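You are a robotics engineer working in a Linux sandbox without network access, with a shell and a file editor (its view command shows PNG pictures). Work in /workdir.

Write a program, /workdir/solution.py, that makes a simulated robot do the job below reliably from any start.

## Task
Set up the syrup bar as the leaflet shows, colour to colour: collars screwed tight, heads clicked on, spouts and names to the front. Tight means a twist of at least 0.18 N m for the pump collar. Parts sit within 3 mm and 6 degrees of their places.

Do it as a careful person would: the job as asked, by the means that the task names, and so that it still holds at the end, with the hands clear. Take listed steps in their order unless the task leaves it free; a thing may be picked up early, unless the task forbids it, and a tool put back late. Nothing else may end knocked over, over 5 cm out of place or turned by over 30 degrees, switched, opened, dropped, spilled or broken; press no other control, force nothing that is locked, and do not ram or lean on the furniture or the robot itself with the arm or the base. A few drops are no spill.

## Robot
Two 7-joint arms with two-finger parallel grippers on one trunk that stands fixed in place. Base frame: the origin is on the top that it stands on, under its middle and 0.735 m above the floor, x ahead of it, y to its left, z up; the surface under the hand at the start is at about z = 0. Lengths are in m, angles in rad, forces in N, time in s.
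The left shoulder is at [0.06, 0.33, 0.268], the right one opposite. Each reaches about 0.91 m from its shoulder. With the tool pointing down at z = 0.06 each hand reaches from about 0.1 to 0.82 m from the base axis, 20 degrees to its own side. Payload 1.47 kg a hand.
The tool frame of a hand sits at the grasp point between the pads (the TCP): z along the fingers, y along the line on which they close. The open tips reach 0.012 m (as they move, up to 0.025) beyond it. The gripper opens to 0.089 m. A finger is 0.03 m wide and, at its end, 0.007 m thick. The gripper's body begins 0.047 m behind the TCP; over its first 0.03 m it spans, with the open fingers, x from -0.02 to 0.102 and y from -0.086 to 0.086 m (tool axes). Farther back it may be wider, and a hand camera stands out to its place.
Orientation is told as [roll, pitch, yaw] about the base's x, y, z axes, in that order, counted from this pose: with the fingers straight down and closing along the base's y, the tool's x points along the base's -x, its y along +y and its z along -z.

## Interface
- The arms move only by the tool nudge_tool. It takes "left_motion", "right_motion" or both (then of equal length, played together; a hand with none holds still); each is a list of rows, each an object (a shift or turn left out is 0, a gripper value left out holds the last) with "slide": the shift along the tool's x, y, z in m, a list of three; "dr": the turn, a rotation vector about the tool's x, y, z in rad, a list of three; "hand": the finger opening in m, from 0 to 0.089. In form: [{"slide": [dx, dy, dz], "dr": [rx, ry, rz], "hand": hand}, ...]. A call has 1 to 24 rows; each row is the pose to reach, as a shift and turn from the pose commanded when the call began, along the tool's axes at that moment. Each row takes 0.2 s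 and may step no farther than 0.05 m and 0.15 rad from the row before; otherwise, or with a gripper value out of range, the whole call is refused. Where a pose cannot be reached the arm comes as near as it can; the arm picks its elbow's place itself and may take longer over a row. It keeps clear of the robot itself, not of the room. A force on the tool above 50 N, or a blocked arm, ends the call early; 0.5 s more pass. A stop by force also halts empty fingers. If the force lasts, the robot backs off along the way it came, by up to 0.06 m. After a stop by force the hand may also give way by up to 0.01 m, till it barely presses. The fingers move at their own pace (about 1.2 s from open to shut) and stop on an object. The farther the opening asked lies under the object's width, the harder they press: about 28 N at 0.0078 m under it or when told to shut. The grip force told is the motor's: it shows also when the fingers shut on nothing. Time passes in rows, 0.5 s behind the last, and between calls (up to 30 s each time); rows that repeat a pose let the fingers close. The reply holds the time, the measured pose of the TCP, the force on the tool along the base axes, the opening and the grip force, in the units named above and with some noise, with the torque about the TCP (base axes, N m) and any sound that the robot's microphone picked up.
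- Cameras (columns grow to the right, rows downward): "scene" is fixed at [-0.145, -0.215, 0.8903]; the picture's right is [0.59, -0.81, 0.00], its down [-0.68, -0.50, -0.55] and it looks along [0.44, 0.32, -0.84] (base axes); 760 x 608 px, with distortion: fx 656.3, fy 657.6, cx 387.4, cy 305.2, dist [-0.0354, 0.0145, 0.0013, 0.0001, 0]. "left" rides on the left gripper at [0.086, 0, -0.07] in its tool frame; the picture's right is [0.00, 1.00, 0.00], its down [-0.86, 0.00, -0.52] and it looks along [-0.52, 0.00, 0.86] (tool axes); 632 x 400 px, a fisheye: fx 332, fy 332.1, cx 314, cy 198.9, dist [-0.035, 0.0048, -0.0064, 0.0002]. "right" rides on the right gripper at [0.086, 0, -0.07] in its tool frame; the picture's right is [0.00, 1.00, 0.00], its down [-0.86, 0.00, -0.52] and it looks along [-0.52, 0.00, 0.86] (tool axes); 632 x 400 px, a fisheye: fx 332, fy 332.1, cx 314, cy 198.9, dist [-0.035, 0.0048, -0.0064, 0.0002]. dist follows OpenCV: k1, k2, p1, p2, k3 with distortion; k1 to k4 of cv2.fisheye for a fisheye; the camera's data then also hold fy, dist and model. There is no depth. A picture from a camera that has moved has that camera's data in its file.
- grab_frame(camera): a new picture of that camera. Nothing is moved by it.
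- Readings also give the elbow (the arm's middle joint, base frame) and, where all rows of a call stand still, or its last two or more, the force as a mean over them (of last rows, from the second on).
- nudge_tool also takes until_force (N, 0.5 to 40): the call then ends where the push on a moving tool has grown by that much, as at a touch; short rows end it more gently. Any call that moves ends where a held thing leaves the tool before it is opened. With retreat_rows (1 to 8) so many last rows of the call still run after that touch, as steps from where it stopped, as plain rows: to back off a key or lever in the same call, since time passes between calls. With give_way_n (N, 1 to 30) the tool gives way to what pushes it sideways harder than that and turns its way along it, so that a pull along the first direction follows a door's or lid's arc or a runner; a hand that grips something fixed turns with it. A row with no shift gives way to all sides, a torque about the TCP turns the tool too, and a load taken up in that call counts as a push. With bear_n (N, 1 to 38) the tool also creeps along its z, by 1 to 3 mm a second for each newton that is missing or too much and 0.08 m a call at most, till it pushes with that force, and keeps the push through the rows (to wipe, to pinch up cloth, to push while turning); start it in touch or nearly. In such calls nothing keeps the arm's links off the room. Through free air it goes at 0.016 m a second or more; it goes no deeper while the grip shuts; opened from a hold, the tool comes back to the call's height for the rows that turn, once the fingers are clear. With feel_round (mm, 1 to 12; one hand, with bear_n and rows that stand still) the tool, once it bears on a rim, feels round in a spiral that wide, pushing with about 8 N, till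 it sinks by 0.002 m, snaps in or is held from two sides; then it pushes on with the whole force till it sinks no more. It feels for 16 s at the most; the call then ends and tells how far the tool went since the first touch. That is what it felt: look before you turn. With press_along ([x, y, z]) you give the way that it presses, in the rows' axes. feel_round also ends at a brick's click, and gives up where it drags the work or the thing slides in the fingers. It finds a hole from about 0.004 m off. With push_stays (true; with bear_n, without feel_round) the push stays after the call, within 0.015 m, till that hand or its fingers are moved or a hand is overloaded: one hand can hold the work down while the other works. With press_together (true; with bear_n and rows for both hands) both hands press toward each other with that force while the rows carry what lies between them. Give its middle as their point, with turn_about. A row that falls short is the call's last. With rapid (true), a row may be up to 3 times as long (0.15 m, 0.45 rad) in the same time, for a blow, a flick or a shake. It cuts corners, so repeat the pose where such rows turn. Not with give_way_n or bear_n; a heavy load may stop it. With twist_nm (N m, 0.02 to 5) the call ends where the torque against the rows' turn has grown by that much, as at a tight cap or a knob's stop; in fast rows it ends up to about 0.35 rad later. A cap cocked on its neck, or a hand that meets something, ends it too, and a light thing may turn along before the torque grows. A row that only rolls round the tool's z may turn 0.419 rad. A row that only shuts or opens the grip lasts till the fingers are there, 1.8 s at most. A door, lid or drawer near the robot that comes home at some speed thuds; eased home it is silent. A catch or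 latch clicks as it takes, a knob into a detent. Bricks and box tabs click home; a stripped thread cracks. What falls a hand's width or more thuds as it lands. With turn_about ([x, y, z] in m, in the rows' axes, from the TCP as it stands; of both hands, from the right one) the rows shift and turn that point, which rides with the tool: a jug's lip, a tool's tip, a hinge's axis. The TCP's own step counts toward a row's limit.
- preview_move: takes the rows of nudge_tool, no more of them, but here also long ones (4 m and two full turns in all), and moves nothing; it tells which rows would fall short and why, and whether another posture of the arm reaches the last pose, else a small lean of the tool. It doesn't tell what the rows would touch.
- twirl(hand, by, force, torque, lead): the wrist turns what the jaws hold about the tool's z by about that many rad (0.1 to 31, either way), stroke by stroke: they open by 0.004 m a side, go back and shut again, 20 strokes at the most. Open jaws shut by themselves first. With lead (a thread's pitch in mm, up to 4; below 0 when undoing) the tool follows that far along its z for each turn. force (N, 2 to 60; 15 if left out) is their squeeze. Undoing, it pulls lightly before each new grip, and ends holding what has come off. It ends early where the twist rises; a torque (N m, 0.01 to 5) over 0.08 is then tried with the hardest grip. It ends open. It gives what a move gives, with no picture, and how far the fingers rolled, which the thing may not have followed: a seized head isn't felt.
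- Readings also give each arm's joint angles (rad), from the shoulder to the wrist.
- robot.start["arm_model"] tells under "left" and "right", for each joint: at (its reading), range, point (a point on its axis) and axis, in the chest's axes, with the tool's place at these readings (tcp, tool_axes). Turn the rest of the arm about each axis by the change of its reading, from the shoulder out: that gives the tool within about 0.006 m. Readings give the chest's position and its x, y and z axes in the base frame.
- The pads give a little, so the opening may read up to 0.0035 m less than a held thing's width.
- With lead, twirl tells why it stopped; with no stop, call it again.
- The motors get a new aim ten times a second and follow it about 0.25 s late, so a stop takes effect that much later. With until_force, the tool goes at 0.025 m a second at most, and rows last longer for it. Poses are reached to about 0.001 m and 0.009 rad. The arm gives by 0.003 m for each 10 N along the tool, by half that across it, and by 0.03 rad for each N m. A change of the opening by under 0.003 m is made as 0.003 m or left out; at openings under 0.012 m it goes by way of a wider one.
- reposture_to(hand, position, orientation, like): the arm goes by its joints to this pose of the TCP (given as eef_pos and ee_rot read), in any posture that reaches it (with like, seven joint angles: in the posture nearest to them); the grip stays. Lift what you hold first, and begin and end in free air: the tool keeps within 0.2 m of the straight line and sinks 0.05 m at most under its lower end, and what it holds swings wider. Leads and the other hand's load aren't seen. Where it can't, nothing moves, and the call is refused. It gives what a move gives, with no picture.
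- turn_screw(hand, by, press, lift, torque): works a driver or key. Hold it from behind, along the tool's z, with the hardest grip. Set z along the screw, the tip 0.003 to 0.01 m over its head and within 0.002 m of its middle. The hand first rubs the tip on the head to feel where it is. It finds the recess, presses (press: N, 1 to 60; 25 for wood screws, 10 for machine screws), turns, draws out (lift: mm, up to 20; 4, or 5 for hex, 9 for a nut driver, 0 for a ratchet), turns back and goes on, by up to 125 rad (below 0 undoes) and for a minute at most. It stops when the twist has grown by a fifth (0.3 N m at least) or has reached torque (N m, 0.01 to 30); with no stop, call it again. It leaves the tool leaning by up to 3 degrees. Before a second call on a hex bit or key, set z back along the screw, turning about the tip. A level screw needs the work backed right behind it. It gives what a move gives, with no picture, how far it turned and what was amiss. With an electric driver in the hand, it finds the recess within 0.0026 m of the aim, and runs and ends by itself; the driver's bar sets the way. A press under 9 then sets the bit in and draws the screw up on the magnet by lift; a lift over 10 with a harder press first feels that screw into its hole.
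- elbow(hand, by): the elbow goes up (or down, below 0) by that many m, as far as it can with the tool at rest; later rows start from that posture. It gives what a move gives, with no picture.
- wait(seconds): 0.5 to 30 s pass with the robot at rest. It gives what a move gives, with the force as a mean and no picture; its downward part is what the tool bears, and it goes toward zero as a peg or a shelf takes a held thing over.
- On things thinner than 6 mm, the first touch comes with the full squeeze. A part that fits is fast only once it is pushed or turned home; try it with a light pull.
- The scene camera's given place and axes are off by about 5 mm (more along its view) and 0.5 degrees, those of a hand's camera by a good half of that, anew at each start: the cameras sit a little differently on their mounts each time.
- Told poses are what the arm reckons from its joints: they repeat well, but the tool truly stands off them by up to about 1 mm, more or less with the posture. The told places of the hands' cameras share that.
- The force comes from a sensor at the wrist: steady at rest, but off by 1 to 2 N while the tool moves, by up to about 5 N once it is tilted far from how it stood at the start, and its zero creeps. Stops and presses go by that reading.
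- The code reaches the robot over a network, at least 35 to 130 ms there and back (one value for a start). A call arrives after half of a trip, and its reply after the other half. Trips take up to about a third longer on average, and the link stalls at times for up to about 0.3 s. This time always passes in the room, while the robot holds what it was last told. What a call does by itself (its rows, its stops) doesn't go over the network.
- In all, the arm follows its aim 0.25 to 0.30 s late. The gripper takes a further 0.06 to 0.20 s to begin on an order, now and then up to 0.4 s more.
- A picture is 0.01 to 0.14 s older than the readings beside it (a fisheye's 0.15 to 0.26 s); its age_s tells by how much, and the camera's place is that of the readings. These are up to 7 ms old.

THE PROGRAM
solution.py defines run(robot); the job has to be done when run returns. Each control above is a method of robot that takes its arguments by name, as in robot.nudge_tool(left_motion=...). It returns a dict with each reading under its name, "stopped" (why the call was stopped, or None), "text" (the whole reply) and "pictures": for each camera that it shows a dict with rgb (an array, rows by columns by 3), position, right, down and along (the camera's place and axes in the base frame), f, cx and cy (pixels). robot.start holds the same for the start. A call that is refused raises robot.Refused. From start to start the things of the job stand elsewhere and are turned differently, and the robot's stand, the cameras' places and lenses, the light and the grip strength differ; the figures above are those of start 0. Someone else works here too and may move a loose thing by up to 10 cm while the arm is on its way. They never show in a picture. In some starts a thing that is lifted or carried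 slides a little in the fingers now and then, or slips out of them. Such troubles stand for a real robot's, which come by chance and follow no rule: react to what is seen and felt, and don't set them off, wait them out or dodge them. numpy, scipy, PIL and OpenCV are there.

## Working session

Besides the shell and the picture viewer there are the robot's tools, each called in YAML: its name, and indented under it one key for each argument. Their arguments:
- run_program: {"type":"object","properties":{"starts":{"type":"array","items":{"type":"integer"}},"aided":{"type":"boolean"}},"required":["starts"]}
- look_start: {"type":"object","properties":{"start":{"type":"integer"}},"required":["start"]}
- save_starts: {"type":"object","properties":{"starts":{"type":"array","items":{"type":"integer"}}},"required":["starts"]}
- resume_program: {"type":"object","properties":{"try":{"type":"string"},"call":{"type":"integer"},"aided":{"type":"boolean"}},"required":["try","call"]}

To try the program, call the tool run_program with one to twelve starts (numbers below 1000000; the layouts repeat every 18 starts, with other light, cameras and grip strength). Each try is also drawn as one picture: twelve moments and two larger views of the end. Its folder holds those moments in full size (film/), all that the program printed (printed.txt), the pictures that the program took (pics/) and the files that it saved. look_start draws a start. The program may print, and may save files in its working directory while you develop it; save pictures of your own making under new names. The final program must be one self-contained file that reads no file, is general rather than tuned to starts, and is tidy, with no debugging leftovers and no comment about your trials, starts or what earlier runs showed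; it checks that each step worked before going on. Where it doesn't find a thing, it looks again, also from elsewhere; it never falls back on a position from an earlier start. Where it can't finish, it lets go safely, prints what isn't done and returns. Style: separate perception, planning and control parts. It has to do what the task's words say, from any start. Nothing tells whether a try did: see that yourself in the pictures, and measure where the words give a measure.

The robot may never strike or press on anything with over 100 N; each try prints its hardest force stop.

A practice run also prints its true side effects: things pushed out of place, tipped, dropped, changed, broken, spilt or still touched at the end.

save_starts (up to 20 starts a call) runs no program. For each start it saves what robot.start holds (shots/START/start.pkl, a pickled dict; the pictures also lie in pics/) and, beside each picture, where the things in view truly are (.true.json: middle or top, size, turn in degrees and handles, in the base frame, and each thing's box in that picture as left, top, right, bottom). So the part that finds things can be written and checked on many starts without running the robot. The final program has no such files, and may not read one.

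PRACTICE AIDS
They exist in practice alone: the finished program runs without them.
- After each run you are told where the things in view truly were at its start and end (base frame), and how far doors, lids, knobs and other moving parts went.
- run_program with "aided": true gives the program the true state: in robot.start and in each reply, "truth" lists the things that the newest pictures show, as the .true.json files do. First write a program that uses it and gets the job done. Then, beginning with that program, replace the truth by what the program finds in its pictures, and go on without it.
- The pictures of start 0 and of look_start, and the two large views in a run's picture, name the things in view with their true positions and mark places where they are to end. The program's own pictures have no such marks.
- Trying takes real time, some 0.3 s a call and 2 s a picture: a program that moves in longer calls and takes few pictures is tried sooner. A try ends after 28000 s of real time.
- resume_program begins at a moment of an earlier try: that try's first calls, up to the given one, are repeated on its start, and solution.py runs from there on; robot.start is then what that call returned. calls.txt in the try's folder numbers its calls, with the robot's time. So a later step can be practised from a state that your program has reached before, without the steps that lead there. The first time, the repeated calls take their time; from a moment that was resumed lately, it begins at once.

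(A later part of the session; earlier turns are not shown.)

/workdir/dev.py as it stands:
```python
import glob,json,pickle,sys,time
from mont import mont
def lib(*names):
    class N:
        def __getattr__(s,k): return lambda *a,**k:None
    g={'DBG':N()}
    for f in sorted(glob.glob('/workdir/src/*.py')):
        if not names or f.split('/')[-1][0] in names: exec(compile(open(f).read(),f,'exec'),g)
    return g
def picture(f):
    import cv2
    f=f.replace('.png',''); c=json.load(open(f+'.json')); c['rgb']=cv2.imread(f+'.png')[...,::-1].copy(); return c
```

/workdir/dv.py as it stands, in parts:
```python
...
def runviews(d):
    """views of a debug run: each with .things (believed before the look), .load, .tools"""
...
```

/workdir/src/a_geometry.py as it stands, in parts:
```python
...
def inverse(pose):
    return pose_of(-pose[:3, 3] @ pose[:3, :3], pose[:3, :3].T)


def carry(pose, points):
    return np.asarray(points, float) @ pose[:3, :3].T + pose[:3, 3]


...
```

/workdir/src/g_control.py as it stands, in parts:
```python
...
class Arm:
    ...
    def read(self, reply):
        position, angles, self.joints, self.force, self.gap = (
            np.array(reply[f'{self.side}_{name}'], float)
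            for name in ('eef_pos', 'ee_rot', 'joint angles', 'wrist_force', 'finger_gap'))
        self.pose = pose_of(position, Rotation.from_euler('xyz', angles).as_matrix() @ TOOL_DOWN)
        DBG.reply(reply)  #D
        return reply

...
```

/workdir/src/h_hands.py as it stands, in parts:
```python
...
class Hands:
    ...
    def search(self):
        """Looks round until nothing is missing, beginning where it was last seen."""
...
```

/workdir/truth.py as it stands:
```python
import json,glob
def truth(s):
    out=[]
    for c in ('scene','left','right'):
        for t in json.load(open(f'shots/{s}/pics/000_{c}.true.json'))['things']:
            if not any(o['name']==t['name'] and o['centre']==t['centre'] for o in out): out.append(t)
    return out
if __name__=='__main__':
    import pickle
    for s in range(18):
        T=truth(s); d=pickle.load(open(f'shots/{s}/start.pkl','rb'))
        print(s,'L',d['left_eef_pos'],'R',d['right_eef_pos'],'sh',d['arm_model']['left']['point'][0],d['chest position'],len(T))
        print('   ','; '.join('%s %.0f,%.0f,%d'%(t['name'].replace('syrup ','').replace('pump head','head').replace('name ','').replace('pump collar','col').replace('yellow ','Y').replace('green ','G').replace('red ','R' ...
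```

```bash
cd /workdir; ./lg 019_start131 45 101
```

```text
 340 p38 fit caddy 0.64/0.37 [245.5 121.8 0. ] 170.1 0.0 err [-0.5 -0.2 0. ] true 170.0 0
 349 p39 held yellow bottle 0.87/0.00 [322.5 91.5 47.6] -9.6 0.4 err [ 0.2 0.2 -0.4] true 171.0 0 inh [11.5 0.7 49.6]
 349 p39 fit caddy 0.56/0.40 [245.8 122. 0. ] 169.8 0.0 err [-0.2 0. 0. ] true 170.0 0
 350 p39 over yellow bottle l [323.3 91.1 156.2] F [-0.5 -0.3 -0.8] gap 0.0497
 355 p39 down 0.2 True yellow bottle l [322.9 90.5 126.5] F [-0.4 -0.3 -1.2] gap 0.0497
 359 p40 fit yellow bottle 0.75/0.79 [321.5 89.6 13.2] -8.8 0.0 err [-0.5 -0.4 -0.8] true 170.0 0
 359 p40 verify [-0.3 1. -0.8] 1.4 yellow bottle
 359 p40 fit yellow bottle 0.72/0.79 [321.6 89.6 14. ] -8.7 0.0 err [-0.4 -0.4 0. ] true 170.0 0
 367 p41 fit green pump 0.82/1.00 [374.6 347.7 120. ] -0.2 0.0 err [-0.4 -0.3 -0. ] true -64.0 0
 376 p42 fit green pump 0.76/1.00 [374.5 347.5 120. ] -0.0 0.0 err [-0.5 -0.5 -0. ] true -64.0 0
 382 p43 fit green pump 0.67/1.00 [374.5 347.5 120. ] 0.1 0.0 err [-0.5 -0.5 -0. ] true -64.0 0
 383 p43 took green pump l [374.8 347.9 150.5] F [-0.2 -0.2 0.7] gap 0.0148
 391 p44 held green pump 0.87/0.00 [163.9 118.1 324.4] -70.0 0.2 err [ 0. 0.1 -0.6] true -135.0 0 inh [-0.2 0.2 61.9]
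 391 p44 fit green bottle 0.72/0.61 [163.5 117.9 14. ] 80.3 0.0 err [ 0.5 -0.1 0. ] true -10.0 0
 396 p45 held green pump 0.74/0.00 [163.8 117.8 252.3] -70.0 0.3 err [-0.4 0.7 -0.7] true -135.0 0 inh [ 0.4 -0.2 61.7]
 396 p45 fit green bottle 0.74/0.55 [163.4 118.2 14. ] 80.0 0.0 err [0.4 0.2 0. ] true -10.0 0
 397 p45 over green pump l [163.1 117.4 278.8] F [-0.5 -0.6 0.6] gap 0.0148
 407 p45 down -0.3 True green pump l [163. 118. 166.1] F [-0.2 -0.1 1. ] gap 0.0148
 410 p46 fit green pump 0.55/0.62 [163. 118.5 136.5] -70.3 0.0 err [0. 0.5 0.5] true -135.0 0
 410 p46 verify [ 0.4 -0.3 0.5] 29.8 green pump
 416 p47 fit yellow pump 0.60/1.00 [401.6 291.7 120. ] 1.6 0.0 err [ 0.6 -0.3 -0. ] true -64.0 0
 425 p48 fit yellow pump 0.53/1.00 [401.3 291.7 120. ] 1.6 0.0 err [ 0.3 -0.3 -0. ] true -64.0 0
 430 p49 fit yellow pump 0.57/1.00 [401.2 291.7 120. ] 1.6 0.0 err [ 0.2 -0.3 -0. ] true -64.0 0
 432 p49 took yellow pump l [401.3 292.2 149.7] F [ 0.1 -0.3 0.7] gap 0.0148
 438 p50 held yellow pump 0.76/0.00 [321.8 89.6 324.6] -40.3 0.1 err [-0.2 0.6 -0.4] true -107.0 0 inh [ 0.6 0.5 61.3]
 438 p50 fit yellow bottle 0.93/0.60 [321.7 90.1 14. ] -9.8 0.0 err [-0.3 0.1 0. ] true 170.0 0
 443 p51 held yellow pump 0.54/0.00 [321.5 90.2 252.1] -40.3 0.1 err [-0.6 0.2 0.1] true -107.0 0 inh [ 0.5 0.1 61.7]
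 443 p51 TROUBLE the yellow pump seems to have slipped in the fingers
 453 p54 shown yellow pump 0.53/0.53 [280.9 79.6 351.9] -39.8 0.1 err [ 0.9 -0.3 0.9] true -106.0 0 inh [-0.4 0.2 61.1]
 453 p54 held yellow pump 0.75/0.00 [280.8 79.7 351.9] -39.8 0.1 err [ 0.8 -0.3 0.9] true -106.0 0 inh [-0.4 0.2 61.1]
 456 p55 held yellow pump 0.65/0.00 [322. 89.8 324.8] -40.3 0.1 err [ 0.9 -0.3 1.8] true -107.0 0 inh [-0.5 0.2 62. ]
 456 p55 fit yellow bottle 0.93/0.60 [321.7 90.1 14. ] -10.0 0.0 err [-0.3 0.1 0. ] true 170.0 0
 460 p56 held yellow pump 0.57/0.00 [321.5 90.3 251.6] -40.3 0.1 err [ 0.5 -0.8 1.6] true -107.0 0 inh [-0.4 -0.2 61.8]
 460 p56 fit yellow bottle 0.99/0.56 [321.5 90.2 14. ] -9.7 0.0 err [-0.5 0.2 0. ] true 170.0 0
 462 p56 over yellow pump l [321.4 90.4 276.4] F [ 0.1 -0.4 0.4] gap 0.0148
 471 p56 down 1.6 True yellow pump l [321.4 89.9 165.8] F [-0.2 -0.2 1. ] gap 0.0148
 475 p57 fit yellow pump 0.56/0.62 [321.3 90. 136.3] -40.4 0.0 err [0.3 0. 0.3] true -107.0 0
 475 p57 verify [0.1 0.2 0.3] -30.2 yellow pump
 479 p58 fit red pump 0.91/1.00 [347.8 403.8 120. ] 4.6 0.0 err [-0.2 -0.2 -0. ] true -64.0 0
 487 p59 fit red pump 0.77/1.00 [347.9 403.6 120. ] 4.7 0.0 err [-0.1 -0.4 -0. ] true -64.0 0
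 493 p60 fit red pump 0.54/1.00 [347.8 403.5 120. ] 4.9 0.0 err [-0.2 -0.5 -0. ] true -64.0 0
 494 p60 took red pump l [348.3 403.5 150.2] F [ 0. -0.2 0.9] gap 0.0148
 502 p61 TROUBLE the red pump has left the fingers
 558 p72 TROUBLE out of sight or reach: red pump
 614 p83 TROUBLE out of sight or reach: red pump
 629 p85 MOVED red syrup pump [0.33, 0.33, 0.272] -> [0.243, 0.44, 0.039] -132.0 86
 629 p85 reply stopped (left hand): the held thing left the tool; the commanded pose is now the measured one {'heard': 'thud'}
 629 p85 TROUBLE the left arm was stopped: stopped (left hand): the held thing left the tool; the commanded pose is now the measured one
 630 p85 MOVED red syrup pump [0.243, 0.44, 0.039] -> [0.26, 0.434, 0.01] -110.0 85
 684 p96 TROUBLE out of sight or reach: red pump
 739 p107 TROUBLE out of sight or reach: red pump
 795 p118 TROUBLE out of sight or reach: red pump
 852 p129 TROUBLE out of sight or reach: red pump
 909 p140 TROUBLE out of sight or reach: red pump
 966 p151 TROUBLE out of sight or reach: red pump
 1023 p162 TROUBLE out of sight or reach: red pump
 1081 p173 TROUBLE out of sight or reach: red pump
```

```bash
cd /workdir; cat dv.py; cat ed.py; cat > x.py <<'E'
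from dv import *
R=runviews('019_start131')
for r in R[58:87]:
    o=[o for o in r['truth'] if o['name']=='red syrup pump']
    s=''
    if o: s=(carry(inverse(r['tools']['left']),o[0]['centre'])*1000).round(1),o[0]['tilt'],o[0]['yaw']
    print(r['n'],r['cam'],r['gaps']['left'],r['tools']['left'][:3,3].round(3),s)
E
python3 x.py
```

```text
from dev import *
import numpy as np, cv2, os
globals().update(lib())
def finger_scene(pic,gap):
    if pic['model']!='fisheye': return []
    v=View(pic,np.eye(4),[]); c=np.sqrt(1-.5155**2)
    cam=pose_of((.086,0,-.07),np.column_stack([[0,1,0],[-c,0,-.5155],[-.5155,0,c]]))
    T=v.told@inverse(cam); return [(s,T) for s in finger_solids(gap)]
def mk(f,mount=None,gap=.089):
    p=picture(f); v=View(p,np.eye(4) if mount is None else mount,finger_scene(p,gap)); v.name=f.split('/')[-1]; v.raw=p['rgb']; return v
def draw(view,things,scale=3,box=None,reach=3,others=(),fingers=False,gamma=.75):
    im=np.clip(255*(view.raw[...,::-1]/255.)**gamma,0,255).astype(np.uint8); im=cv2.resize(im,None,fx=scale,fy=scale,interpolation=cv2.INTER_CUBIC)
    allp=[]
    for t in things:
        sc=Obstacles(view.robot_solids+[p for o in list(things)+list(others) if o is not t for p in o.placed()])
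        o=Outline(t,t.pose,view,sc)
        if not len(o.points): continue
        d,w=o.edges(reach); allp.append(o.pixels)
        for p,n,di,wi in zip(o.pixels,o.normals,d,w):
            a=((p+.5)*scale-.5); cv2.circle(im,tuple((a*8).astype(int)),8,(255,255,0),-1,cv2.LINE_AA,3)
            if wi>.2: b=((p+di*n+.5)*scale-.5); cv2.circle(im,tuple((b*8).astype(int)),8,(255,0,255),-1,cv2.LINE_AA,3)
    if fingers:
        for s,T in view.robot_solids:
            P,_=Outline.trace(carry(T,s.corners),view.pose[:3,3],.005,8); cv2.polylines(im,[((view.project(P)+.5)*scale).astype(np.int32)],True,(0,255,0),1)
    if box:
        c=np.vstack(allp).mean(0)*scale if allp else (0,0); x=int(np.clip(c[0]-box/2,0,im.shape[1]-box)); y=int(np.clip(c[1]-box/2,0,im.shape[0]-box)); im=im[y:y+box,x:x+box]
    im=im[::-1,::-1].copy() if view.fisheye else im.copy()
    cv2.putText(im,getattr(view,'name',''),(4,14),0,.45,(255,255,255),1); return im
def from_truth(t):
    n=t['name']; col=n.split()[0] if n.split()[0] in COLOURS else None
    kind={'bottle':'bottle','pump':'pump','collar':'collar','head':'head','card':'card','caddy':'caddy'}[n.split()[-1]]
    a=np.radians(t['yaw']); c=np.array(t['centre']); z=t['foot_top_z'][0]+(0.108 if kind=='pump' else 0)
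    T=flat_pose(c[0],c[1],a,z)
    if kind=='head': T=T@pose_of((0,.016,0))
    return Thing(kind,col,T)
np.set_printoptions(precision=2,suppress=True,linewidth=200)
def resid(things,views,allt):
    for t in things:
        R=[]
        for v in views:
            o=Outline(t,t.pose,v,scenery_for(t,v,allt))
            if len(o.points)>8:
                d,w=o.edges(2); R.append(np.c_[d,w])
        if R:
            R=np.vstack(R); w=R[:,1]; print(f'  {str(t):14s} n {len(R):5d} clear {w.mean():.2f} mean {np.average(R[:,0],weights=w+1e-9):+.2f} rms {np.sqrt(np.average(R[:,0]**2,weights=w+1e-9)):.2f}',end=' '); print((t.pose[:3,3]-t.p0[:3,3])*1000,round(np.degrees(wrap(yaw_of(t.pose)-yaw_of(t.p0))),1))
def mshow(m): print('mount',m[:3,3]*1000,np.degrees(turn_of(m)))
def racks(T):
    out=[]
    for kind,k2 in (('pump','rack'),('card','holder')):
        P=np.array([t.pose[:2,3] for t in T if t.kind==kind])
        if len(P)<3: continue
        d=np.linalg.svd(P-P.mean(0))[2][0]; out.append(Thing(k2,None,flat_pose(*P.mean(0),np.arctan2(d[1],d[0]))))
    return out
def startviews(s,cams=('scene','left','right')):
    d=pickle.load(open(f'shots/{s}/start.pkl','rb')); V=[]
    for c in cams:
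        v=View(d['pictures'][c],np.eye(4),body_solids({h:d[h+'_joint angles'] for h in SIDES},{h:d[h+'_finger_gap'] for h in SIDES},c)); v.name=f'{s} {c}'; v.raw=d['pictures'][c]['rgb']; V.append(v)
    return V
class A_:
    pass
def logviews(d,mounts=None):
    mounts=mounts or {h:np.eye(4) for h in SIDES}; V=[]
    for i,(c,p,q,g,T) in enumerate(pickle.load(open(d+'/log.pkl','rb'))):
        v=View(p,mounts.get(c,np.eye(4)),body_solids(q,g,c),Thing('fingertips',pose=T[c]) if c in SIDES and g[c]>.088 else None); v.name=f'{i} {c}'; v.raw=p['rgb']; v.cam=c; v.tools=T; v.q=q; v.gaps=g; V.append(v)
    return V,mounts
def runviews(d):
    """views of a debug run: each with .things (believed before the look), .load, .tools"""
    out=[]
    for name in sorted(glob.glob(glob.glob(f'runs/{d}*')[0]+'/views*.pkl')):
        f=open(name,'rb')
        while True:
            try: r=pickle.load(f)
            except EOFError: break
            out.append(r)
    return out
def rv(r):
    p=dict(r['pic']); p['rgb']=cv2.imdecode(p['rgb'],1); c=r['cam']
    v=View(p,r['mounts'].get(c,np.eye(4)).copy(),body_solids(r['q'],r['gaps'],c),Thing('fingertips',pose=r['tools'][c]) if c in SIDES and r['gaps'][c]>.088 else None); v.name=f"p{r['n']} {c}"; v.raw=p['rgb']; v.cam=c
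    v.tool=r['tools'].get(c); v.things=[Thing(k,col,P) for k,col,P in r['things']]; v.load=r['load'].get(c); v.r=r
    return v
def thing(v,kind,col=None): return next(t for t in v.things if t.kind==kind and t.colour==col)
def sub(f,a,b,n=1):
    import glob; f=glob.glob(f'src/{f}_*')[0] if len(f)==1 else f
    s=open(f).read(); assert s.count(a)==n,(f,a,s.count(a)); open(f,'w').write(s.replace(a,b))
def between(f,a,b,new):
    import glob; f=glob.glob(f'src/{f}_*')[0] if len(f)==1 else f
    s=open(f).read(); assert s.count(a)==1,(f,a,s.count(a)); i=s.index(a); j=s.index(b,i+1) if b else len(s); open(f,'w').write(s[:i]+new+s[j:])
58 left 0.0346 [0.35 0.4  0.35] (array([ -0.2,  -1.6, 266.6]), 0, -64.0)
59 left 0.0346 [0.35 0.41 0.2 ] (array([  1.1,   1.3, 115.4]), 0, -64.0)
60 left 0.0346 [0.35 0.4  0.15] (array([-0.7, -0.5, 62.3]), 0, -64.0)
61 left 0.0076 [0.24 0.1  0.35] (array([-0.6,  0.4, 84.7]), 0, -112.0)
62 left 0.0076 [0.36 0.45 0.38] (array([-0.2, -0.3, 88. ]), 0, -57.0)
63 left 0.0076 [0.33 0.33 0.36] (array([-0.1, -0.2, 88.3]), 0, 165.0)
64 left 0.0076 [0.24 0.42 0.36] (array([ 0.2, -0.1, 88.1]), 1, 17.0)
65 left 0.0076 [0.3  0.25 0.38] (array([ 0.2,  0.2, 88.2]), 1, -166.0)
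66 left 0.0076 [0.36 0.2  0.4 ] (array([ 0.3,  0.1, 88.3]), 0, -75.0)
67 left 0.0076 [0.3  0.1  0.28] (array([-0.2, -0. , 88.2]), 1, -109.0)
68 right 0.0076 [0.27 0.55 0.42] (array([ 0. ,  1. , 88.7]), 0, -29.0)
69 right 0.0076 [0.27 0.55 0.42] (array([ 0. ,  1. , 88.7]), 0, -29.0)
70 right 0.0076 [0.27 0.55 0.42] (array([ 0. ,  1. , 88.7]), 0, -29.0)
71 right 0.0076 [0.27 0.55 0.42] (array([ 0. ,  1. , 88.7]), 0, -29.0)
72 right 0.0076 [0.27 0.55 0.42] (array([ 0. ,  1. , 88.7]), 0, -29.0)
73 left 0.0076 [0.36 0.45 0.38] (array([ 0.4,  0.2, 87.8]), 1, -57.0)
74 left 0.0076 [0.33 0.33 0.36] (array([ 0.1, -0.2, 87.8]), 1, 165.0)
75 left 0.0076 [0.24 0.42 0.36] (array([ 0.6, -0.3, 88. ]), 0, 17.0)
76 left 0.0076 [0.3  0.25 0.38] (array([-0.2, -0.3, 88.4]), 1, -166.0)
77 left 0.0076 [0.36 0.2  0.4 ] (array([ 0.4, -0.1, 88.2]), 0, -75.0)
78 left 0.0076 [0.3  0.1  0.28] (array([ 0.4,  0.3, 88.2]), 1, -109.0)
79 right 0.0076 [0.27 0.54 0.42] (array([ 0.6,  0.6, 88. ]), 0, -29.0)
80 right 0.0076 [0.27 0.54 0.42] (array([ 0.6,  0.6, 88. ]), 0, -29.0)
81 right 0.0076 [0.27 0.54 0.42] (array([ 0.6,  0.6, 88. ]), 0, -29.0)
82 right 0.0076 [0.27 0.54 0.42] (array([ 0.6,  0.6, 88. ]), 0, -29.0)
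83 right 0.0076 [0.27 0.54 0.42] (array([ 0.6,  0.6, 88. ]), 0, -29.0)
84 left 0.0076 [0.36 0.45 0.38] (array([ 0.3, -0.1, 88.4]), 0, -57.0)
85 left 0.0076 [0.33 0.33 0.36] (array([-0.3, -0.1, 87.9]), 0, 165.0)
86 left 0.0 [0.36 0.45 0.38] (array([-102.2,  -15.6,  369.8]), 85, -110.0)
```

```bash
cd /workdir; for s in 126 127 128 130 133 135 136 137 140 142; do echo "== $s"; grep -E "TROUBLE|reply|MOVED|MODE|REFUSED|STUCK|dragged" runs/019_start$s/log.txt | grep -v "'heard': 'click'\|torque asked\|'heard': 'snap'" | sed 's/ q \[.*//; s/  */ /g; s/<run_path>.Trouble: //' | cut -c1-200; done
```

```text
== 126
 123 p16 MOVED syrup caddy [0.276, 0.207, 0.02] -> [0.301, 0.208, 0.02] 172.0 0
 123 p16 dragged caddy r [258.6 196.6 40.7] F [-13.7 2.3 0.2] gap 0.0281
 125 p16 MOVED syrup caddy [0.301, 0.208, 0.02] -> [0.305, 0.207, 0.02] 172.0 0
 126 p16 TROUBLE the right hand did not get through: out of reach
 167 p19 MODE 0
 242 p30 TROUBLE the green bottle seems to have slipped in the fingers
 266 p35 TROUBLE the green bottle seems to have slipped in the fingers
 1140 p131 MOVED red name card [0.441, -0.164, 0.251] -> [0.435, 0.159, 0.252] 47.0 29
 1174 p136 TROUBLE the red card does not go in
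== 127
 118 p16 MODE 2
 398 p47 TROUBLE the green pump seems to have slipped in the fingers
== 128
 120 p16 MODE 1
 312 p36 TROUBLE the yellow pump seems to have slipped in the fingers
 374 p46 TROUBLE the green pump seems to have slipped in the fingers
 431 p56 TROUBLE the red pump seems to have slipped in the fingers
 444 p60 TROUBLE the red pump seems to have slipped in the fingers
 495 p67 MOVED pump collar [0.239, -0.087, 0.009] -> [0.324, -0.118, 0.009] -88.0 0
 496 p68 TROUBLE not where it was: green collar
 885 p97 TROUBLE the spout of the red head is not to the front
 904 p100 dragged red head l [338.9 36.8 201.4] F [ 0. -0.1 0.3] gap 0.0255
 925 p101 TROUBLE the red head did not click
 940 p104 dragged red head l [340.5 33.5 201.4] F [0.1 0. 0. ] gap 0.0255
 1030 p113 TROUBLE the spout of the yellow head is not to the front
 1053 p116 dragged yellow head l [418. 41.3 195.3] F [ 0.2 -0.2 0.1] gap 0.0255
 1133 p127 dragged rack l [258.6 337. 121.4] F [-0.9 -2.7 0.3] gap 0.0435
 1165 p130 MOVED yellow name card [0.464, -0.196, 0.25] -> [0.391, 0.066, 0.393] 46.0 32
 1213 p136 REFUSED left [ 1.115 0.726 0.052 1.005 -0.571 1.211 -1.859] [ 0.77 0.04 0.03 1.8 0.01 1.1 -0.04]
 1218 p136 MOVED red name card [0.471, -0.223, 0.266] -> [0.439, -0.059, 0.287] 42.0 39
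 1354 p151 dragged rack l [258.7 257.5 121.7] F [-0.6 2. 0.9] gap 0.0435
== 130
 123 p16 MOVED syrup caddy [0.285, 0.177, 0.02] -> [0.293, 0.156, 0.02] -131.0 0
 123 p16 dragged caddy l [286.5 108.4 39.3] F [-4.5 10.1 0.4] gap 0.0281
 126 p16 TROUBLE the left hand did not get through: out of reach
 161 p19 MODE 1
 364 p44 TROUBLE the yellow pump seems to have slipped in the fingers
 783 p80 TROUBLE the spout of the red head is not to the front
 802 p83 dragged red head l [307.4 142.9 201. ] F [-0.5 0.7 0. ] gap 0.0255
 887 p91 TROUBLE the green head did not click
 911 p94 dragged green head l [256.4 80.3 201.6] F [-1.2 0.5 0.1] gap 0.0255
 1024 p106 reply stopped in row 5 (right hand): the held thing left the tool; the commanded pose is now the measured one {}
 1024 p106 TROUBLE the right hand did not get through: stopped in row 5 (right hand): the held thing left the tool; the commanded pose is now the measured one
 1070 p112 TROUBLE the green card seems to have slipped in the fingers
== 133
 127 p16 MOVED syrup caddy [0.232, 0.178, 0.02] -> [0.255, 0.164, 0.02] -170.0 0
 127 p16 dragged caddy r [219.6 135.5 42.9] F [-12.4 2.8 0.1] gap 0.0283
 130 p16 TROUBLE the right hand did not get through: out of reach
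 161 p19 MOVED syrup caddy [0.255, 0.164, 0.02] -> [0.278, 0.185, 0.02] 176.0 0
 161 p19 dragged caddy r [237.1 175.2 39.1] F [-10.7 3.3 -3.1] gap 0.0336
 164 p19 TROUBLE the right hand did not get through: out of reach
 195 p22 MOVED syrup caddy [0.278, 0.185, 0.02] -> [0.279, 0.19, 0.02] 169.0 0
 195 p22 dragged caddy r [237. 183.8 41.5] F [ 0.9 -2. 0.2] gap 0.0373
 249 p27 MODE 0
 1054 p113 TROUBLE the green head did not click
 1071 p116 dragged green head l [197.8 185.9 201. ] F [-0.6 0. 0.3] gap 0.0255
 1160 p127 TROUBLE the spout of the yellow head is not to the front
 1179 p130 dragged yellow head l [353. 157.4 201.1] F [-0.2 -0.7 0.4] gap 0.0255
 1234 p135 MOVED red name card [0.395, -0.145, 0.25] -> [0.437, 0.141, 0.392] 48.0 31
 1256 p138 TROUBLE out of sight or reach: yellow card, green card
 1272 p140 TROUBLE out of sight or reach: yellow card, green card
 1281 p142 TROUBLE out of sight or reach: yellow card, green card
 1290 p144 TROUBLE out of sight or reach: yellow card, green card
 1300 p146 TROUBLE out of sight or reach: yellow card, green card
 1309 p148 TROUBLE out of sight or reach: yellow card, green card
 1318 p150 TROUBLE out of sight or reach: yellow card, green card
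 1328 p152 TROUBLE out of sight or reach: yellow card, green card
 1336 p154 TROUBLE out of sight or reach: yellow card, green card
 1345 p156 TROUBLE out of sight or reach: yellow card, green card
 1355 p158 TROUBLE out of sight or reach: yellow card, green card
 1364 p160 TROUBLE out of sight or reach: yellow card, green card
== 135
 129 p16 MODE 1
 846 p78 TROUBLE the spout of the red head is not to the front
 874 p81 dragged red head r [148.3 77.4 200.8] F [-0.3 -0.4 -0.4] gap 0.0256
 966 p90 TROUBLE the spout of the green head is not to the front
 1002 p93 dragged green head r [128.2 154. 195.3] F [-0.7 -0.4 -0.2] gap 0.0256
 1113 p104 MOVED yellow name card [0.442, -0.166, 0.251] -> [0.331, 0.007, 0.392] 14.0 31
 1170 p111 MOVED green name card [0.446, -0.085, 0.25] -> [0.389, 0.068, 0.392] 18.0 32
 1238 p120 MOVED red name card [0.439, -0.245, 0.251] -> [0.371, -0.023, 0.248] 9.0 25
== 136
 121 p16 MODE 0
 1009 p121 dragged rack l [359. 611.2 121.2] F [-0.7 -0.1 0.3] gap 0.0437
 1089 p132 TROUBLE the yellow card does not go in
 1155 p141 MOVED red name card [0.47, -0.172, 0.25] -> [0.472, 0.236, 0.392] 52.0 32
 1266 p157 dragged rack l [358.6 491.6 121.8] F [-0.3 2.5 -0.6] gap 0.0437
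== 137
 127 p16 MOVED syrup caddy [0.293, 0.17, 0.02] -> [0.292, 0.141, 0.02] 174.0 0
 127 p16 dragged caddy r [248.9 122.2 44.7] F [-1.3 9.3 0. ] gap 0.0283
 189 p21 MODE 2
 352 p41 TROUBLE the yellow pump seems to have slipped in the fingers
 990 p101 dragged rack l [388.8 429.3 122.1] F [-0.7 -1.8 0.6] gap 0.0437
 1022 p104 MOVED yellow name card [0.437, -0.08, 0.25] -> [0.426, 0.12, 0.392] 53.0 31
 1072 p110 MOVED red name card [0.454, -0.159, 0.251] -> [0.414, 0.1, 0.266] 50.0 32
 1220 p126 dragged rack l [367.8 395.4 121.6] F [ 1.3 1.3 -0.1] gap 0.0437
== 140
 117 p16 MOVED syrup caddy [0.313, 0.18, 0.02] -> [0.307, 0.162, 0.02] 121.0 0
 117 p16 dragged caddy r [266.4 185.8 44. ] F [ 2.1 8.1 -0.2] gap 0.0392
 163 p21 MODE 2
 390 p46 TROUBLE the yellow pump seems to have slipped in the fingers
 410 p51 TROUBLE the yellow pump seems to have slipped in the fingers
 1012 p105 MOVED red name card [0.426, -0.207, 0.251] -> [0.397, 0.078, 0.391] 24.0 32
 1060 p111 MOVED green name card [0.417, -0.046, 0.251] -> [0.435, 0.14, 0.391] 28.0 31
 1081 p114 TROUBLE out of sight or reach: yellow card
 1095 p116 TROUBLE out of sight or reach: yellow card
 1104 p118 TROUBLE out of sight or reach: yellow card
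 1113 p120 TROUBLE out of sight or reach: yellow card
 1122 p122 TROUBLE out of sight or reach: yellow card
 1131 p124 TROUBLE out of sight or reach: yellow card
 1140 p126 TROUBLE out of sight or reach: yellow card
 1149 p128 TROUBLE out of sight or reach: yellow card
 1158 p130 TROUBLE out of sight or reach: yellow card
 1168 p132 TROUBLE out of sight or reach: yellow card
 1177 p134 TROUBLE out of sight or reach: yellow card
 1186 p136 TROUBLE out of sight or reach: yellow card
== 142
 123 p16 MODE 2
 246 p29 TROUBLE the green bottle seems to have slipped in the fingers
 325 p39 TROUBLE the green pump seems to have slipped in the fingers
 388 p49 TROUBLE the yellow pump seems to have slipped in the fingers
```

```bash
cd /workdir; ./lg 019_start130 | awk '$1>=995 && $1<=1110'; grep -E " 10(1|2)[0-9]\.[0-9] s" runs/019_start130/calls.txt
```

```text
 1005 p104 fit green card 0.88/0.85 [468.1 -34.9 5. ] -104.5 0.0 err [1.1 0.1 0. ] true -104.0 0
 1016 p105 fit green card 0.99/1.00 [467.8 -35.1 5. ] -104.5 0.0 err [ 0.8 -0.1 0. ] true -104.0 0
 1020 p106 fit green card 0.75/1.00 [467.7 -35. 5. ] -104.5 0.0 err [ 0.7 -0. 0. ] true -104.0 0
 1021 p106 took green card r [455.5 -31.3 54.4] F [0.1 0.2 0.5] gap 0.0522
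 1024 p106 reply stopped in row 5 (right hand): the held thing left the tool; the commanded pose is now the measured one {}
 1024 p106 TROUBLE the right hand did not get through: stopped in row 5 (right hand): the held thing left the tool; the commanded pose is now the measured one
 1037 p108 found green card [0. 0.36] [468.2 -35.2 5. ] 0 err [ 1.2 -0.2 0. ] true -104.0 1
 1041 p109 fit green card 0.98/0.85 [467.8 -35.3 5. ] -104.8 0.0 err [ 0.8 -0.3 0. ] true -104.0 1
 1050 p110 fit green card 0.99/1.00 [467.8 -35.3 5. ] -104.8 0.0 err [ 0.8 -0.3 0. ] true -104.0 1
 1054 p111 fit green card 0.86/1.00 [467.8 -35.3 5. ] -104.8 0.0 err [ 0.8 -0.3 0. ] true -104.0 1
 1056 p111 took green card r [456.1 -32.1 53.7] F [0. 0.1 0.5] gap 0.0522
 1070 p112 held green card 0.01/0.00 [212.2 120.4 228. ] -130.8 0.1 err [ 0.1 -0.6 3. ] true -131.0 1 inh [ 2.9 0.2 30.8]
 1070 p112 TROUBLE the green card seems to have slipped in the fingers
 1090 p115 shown green card 0.96/0.91 [270.6 -87.9 328.5] 129.6 1.1 err [-0. -0.7 -0.5] true 131.0 1 inh [ 2.8 -0.4 30.7]
 1090 p115 held green card 0.98/0.00 [270.7 -87.9 328.5] 129.7 1.1 err [ 0.1 -0.6 -0.5] true 131.0 1 inh [ 2.8 -0.4 30.7]
 1103 p116 held green card 0.97/0.00 [212.1 120.3 228.5] -130.9 0.3 err [0.1 0.2 0.5] true -130.0 2 inh [ 3. -0.5 31.7]
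 1103 p116 fit caddy 0.77/0.52 [294.2 154.8 0. ] -131.0 0.0 err [ 0.2 -0.2 0. ] true -131.0 0
519 1014.5 s nudge_tool
520 1015.6 s wait
521 1015.7 s grab_frame
522 1018.6 s nudge_tool
523 1019.7 s wait
524 1019.8 s grab_frame
525 1021.0 s nudge_tool
526 1022.7 s nudge_tool
527 1024.2 s nudge_tool
528 1025.3 s wait
529 1026.4 s wait
530 1027.6 s nudge_tool
531 1028.4 s nudge_tool
```

```bash
cd /workdir; cat > x.py <<'E'
import re,glob,numpy as np
for d in sorted(glob.glob('runs/01[4-9]*')):
    try: L=open(d+'/log.txt').read().split('\n')
    except: continue
    ev=[];cur=None;n=0
    for l in L:
        m=re.match(r'\s*(\d+) p\d+\s+took (.*?) [lr] \[',l)
        if m: cur=[m[2],m[1],[]]; ev.append(cur)
        m=re.search(r'(held|shown) (\w+ \w+) .* true (\S+) (\S+) inh \[(.*?)\]',l)
        if m and cur: cur[2].append((int(l.split()[0]),np.array(m[5].split(),float),m[4]))
    out=[]
    for name,t,h in ev:
        if not h: continue
        k=name.split()[-1]; nom={'bottle':34,'pump':62,'collar':17,'head':22.5,'card':29}[k]
        ds=[np.linalg.norm(x[1])-nom for x in h]
        if max(np.abs(ds))>3.5 or max(np.linalg.norm(x[1]-h[0][1]) for x in h)>3.5:
            out.append(f'   {name} t{t} '+' '.join(f'{x[0]}:{x[1].round(0).astype(int).tolist()}/{x[2]}' for i,x in enumerate(h) if i==0 or np.linalg.norm(x[1]-h[i-1][1])>2))
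    print(d,len(ev)); print('\n'.join(out)) if out else 0
E
python3 x.py
```

```text
runs/015_start16 4
runs/016_start16 4
runs/017_start16 5
runs/017_start3 4
runs/018_start108 1
runs/018_start109 3
runs/018_start110 8
runs/018_start114 13
runs/018_start120 8
   yellow collar t506 512:[0, 0, 18]/0 856:[0, 0, 9]/13
runs/018_start121 14
   yellow bottle t216 223:[9, 0, 48]/0
   yellow card t921 929:[2, 0, 27]/0 1186:[5, 0, 32]/2 1261:[8, 0, 37]/1
runs/019_start126 17
   green collar t760 777:[1, 0, 20]/0
runs/019_start127 16
runs/019_start128 21
runs/019_start130 19
runs/019_start131 7
   yellow bottle t314 323:[12, 0, 49]/0
runs/019_start133 18
runs/019_start135 18
   green collar t658 667:[2, 0, 20]/0
   yellow head t1028 1037:[-12, 5, 23]/0
runs/019_start136 19
   green collar t562 574:[2, 0, 21]/0
   red collar t703 710:[1, 0, 21]/0
runs/019_start137 18
runs/019_start138 2
runs/019_start140 15
runs/019_start142 15
```

```bash
cd /workdir; ls runs/019_start133/film; python3 - <<'E'
import cv2,glob,numpy as np
ims=[]
for s in (133,140,138,126):
    f=sorted(glob.glob(f'runs/019_start{s}/film/*'))
    f=[x for x in f if 'end' not in x][-1]
    im=cv2.imread(f); print(f,im.shape); ims.append(cv2.resize(im,(700,560)))
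cv2.imwrite('v/x.png',np.vstack([np.hstack(ims[:2]),np.hstack(ims[2:])]))
E
cat mock.py
```

```text
00_0s.png
01_36s.png
02_100s.png
03_150s.png
04_215s.png
05_305s.png
06_387s.png
07_530s.png
08_782s.png
09_1005s.png
10_1178s.png
11_1377s.png
runs/019_start133/film/11_1377s.png (400, 640, 3)
runs/019_start140/film/11_1199s.png (400, 640, 3)
runs/019_start138/film/11_426s.png (400, 640, 3)
runs/019_start126/film/11_1358s.png (400, 640, 3)
"""kinematic mock with perfect perception: python3 mock.py LAYOUT..."""
from dv import *
from truth import truth
G=Scene.find.__globals__; ROOM=pickle.load(open('room.pkl','rb'))
class Mock:
    class Refused(Exception): pass
    def __init__(s,n):
        d=pickle.load(open(f'shots/{n}/start.pkl','rb')); s.q={h:np.array(d[h+'_joint angles']) for h in SIDES}; s.gap={h:.0888 for h in SIDES}; s.F={h:np.zeros(3) for h in SIDES}
        s.t=0; s.calls=0; s.looks=0; s.start=s.reply(); s.start['pictures']={}; s.warn=[]
    def reply(s,stopped=None,**k):
        r=dict(stopped=stopped,time=s.t,**k); s.calls+=1
        for h in SIDES:
            T=tool_at(h,s.q[h]); r.update({h+'_eef_pos':T[:3,3],h+'_ee_rot':Rotation.from_matrix(T[:3,:3]@TOOL_DOWN).as_euler('xyz'),h+'_joint angles':s.q[h],h+'_wrist_force':s.F[h],h+'_finger_gap':s.gap[h]})
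        return r
    def wait(s,seconds): s.t+=seconds; return s.reply()
    def reposture_to(s,hand,position,orientation,like): s.t+=1+1.5*np.abs(s.q[hand]-like).max(); s.q[hand]=np.array(like); return s.reply()
    def twirl(s,hand,**k): s.t+=35; s.gap[hand]=.045; return s.reply('the twist at the wrist rose to the torque asked for')
    def nudge_tool(s,left_motion=None,right_motion=None,until_force=None,**k):
        h='left' if left_motion else 'right'; rows=left_motion or right_motion; T=tool_at(h,s.q[h]); arm=s.job.hands.arms[h]; stopped=None; extra={}
        assert 1<=len(rows)<=24
        P=np.array([[0]*6]+[list(r.get('slide',[0]*3))+list(r.get('dr',[0]*3)) for r in rows]); D=np.diff(P,axis=0)
        assert length(D[:,:3]).max()<=.05 and length(D[:,3:]).max()<=.15
        E=T@pose_of(P[-1,:3],P[-1,3:]); s.F[h]=np.zeros(3)
        if arm.hold:
            seat=s.job.scene.seat(arm.hold.part); e=(E@arm.hold.in_hand-seat)[:3,3]; fl={'collar':.006,'head':.006}.get(arm.hold.part.kind,0)
            if length(e[:2])<.003 and e[2]<fl and until_force: E=raised(E,fl-e[2]); stopped='force as much as was asked'
        if s.gap[h]<.001:
            for t in s.job.scene.parts['head'].values():
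                e=(E-t.pose)[:3,3] if t.pose is not None else np.ones(3)
                d=HEAD_TOP+.025-e[2]
                if length(e[:2])<.005 and d>0 and E[2,3]<T[2,3]:
                    if until_force: E=raised(E,d); stopped='force'
                    else: s.F[h]=UP*30; extra={'heard':'snap'}
        s.t+=.5+max(.2*len(rows),apart(E,T)/.025 if until_force else 0)
        if apart(E,T)>1e-6:
            q,ok=postures_for(h,[E]); q=q[0]; q[6]=s.q[h][6]+wrap(q[6]-s.q[h][6])
            if not ok[0] and s.calls>3: s.warn.append(f'IK@{s.calls}')
            s.q[h]=q
        if 'hand' in rows[-1]:
            g=rows[-1]['hand']; s.t+=1
            for t in s.job.scene.things:
                if t.pose is not None and t.kind in GRIPS and length(carry(t.pose,GRIPS[t.kind].pinch)-carry(E,GRIPS[t.kind].pad))<.008 and s.gap[h]>GRIPS[t.kind].width-.001 and (t.kind not in('pump','bottle') or t not in s.job.done): g=max(g,GRIPS[t.kind].width)
            s.gap[h]=g
        return s.reply(stopped,**extra)
def survey(j):
    S=j.scene; T=[from_truth(t) for t in truth(j.robot.n)]; cols=list(COLOURS)
    for t in T: (S.caddy if t.kind=='caddy' else S.parts[t.kind][t.colour or cols.pop()]).pose=t.pose
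    S.place_stand('pump'); S.place_stand('card'); S.leaflet.pose=ROOM[j.robot.n][0]
    for w,p in zip(S.walls.values(),ROOM[j.robot.n][1:]): w.pose=p
    for h,a in j.arms.items(): a.follow([high_posture(h,0,.3,.4)])
def look(j,arm): j.robot.looks+=1; arm.rest(); return None
Hands.survey=survey; Hands.look=look
Scene.refit=lambda *a,**k:True; Scene.gone=lambda *a,**k:[]; Scene.track_held=lambda s,l,ih,*a:(ih,1); Scene.locate_held=lambda s,l,ih,*a:ih; Scene.find=lambda s,t,*a:setattr(t,'pose',s.last_seen[t])
drag=Hands.drag
def drag2(s,tr,goal,*a): print(s.robot.n,'drag',tr.thing,round(apart(goal,tr.thing.pose),3),round(angle_between(goal,tr.thing.pose),2)); return drag(s,tr,goal,*a)
Hands.drag=drag2
try: exec(open('mockx.py').read())
except FileNotFoundError: pass
for n in map(int,sys.argv[1:]):
    r=Mock(n); j=Job(r); r.n=n; r.job=j; t0=time.process_time(); G['Job']=lambda robot:j
    G['run'](r); print(n,'done',len(j.done),'time %.0f calls %d looks %d cpu %.0f'%(r.t,r.calls,r.looks,time.process_time()-t0),r.warn[:4],flush=True)
```

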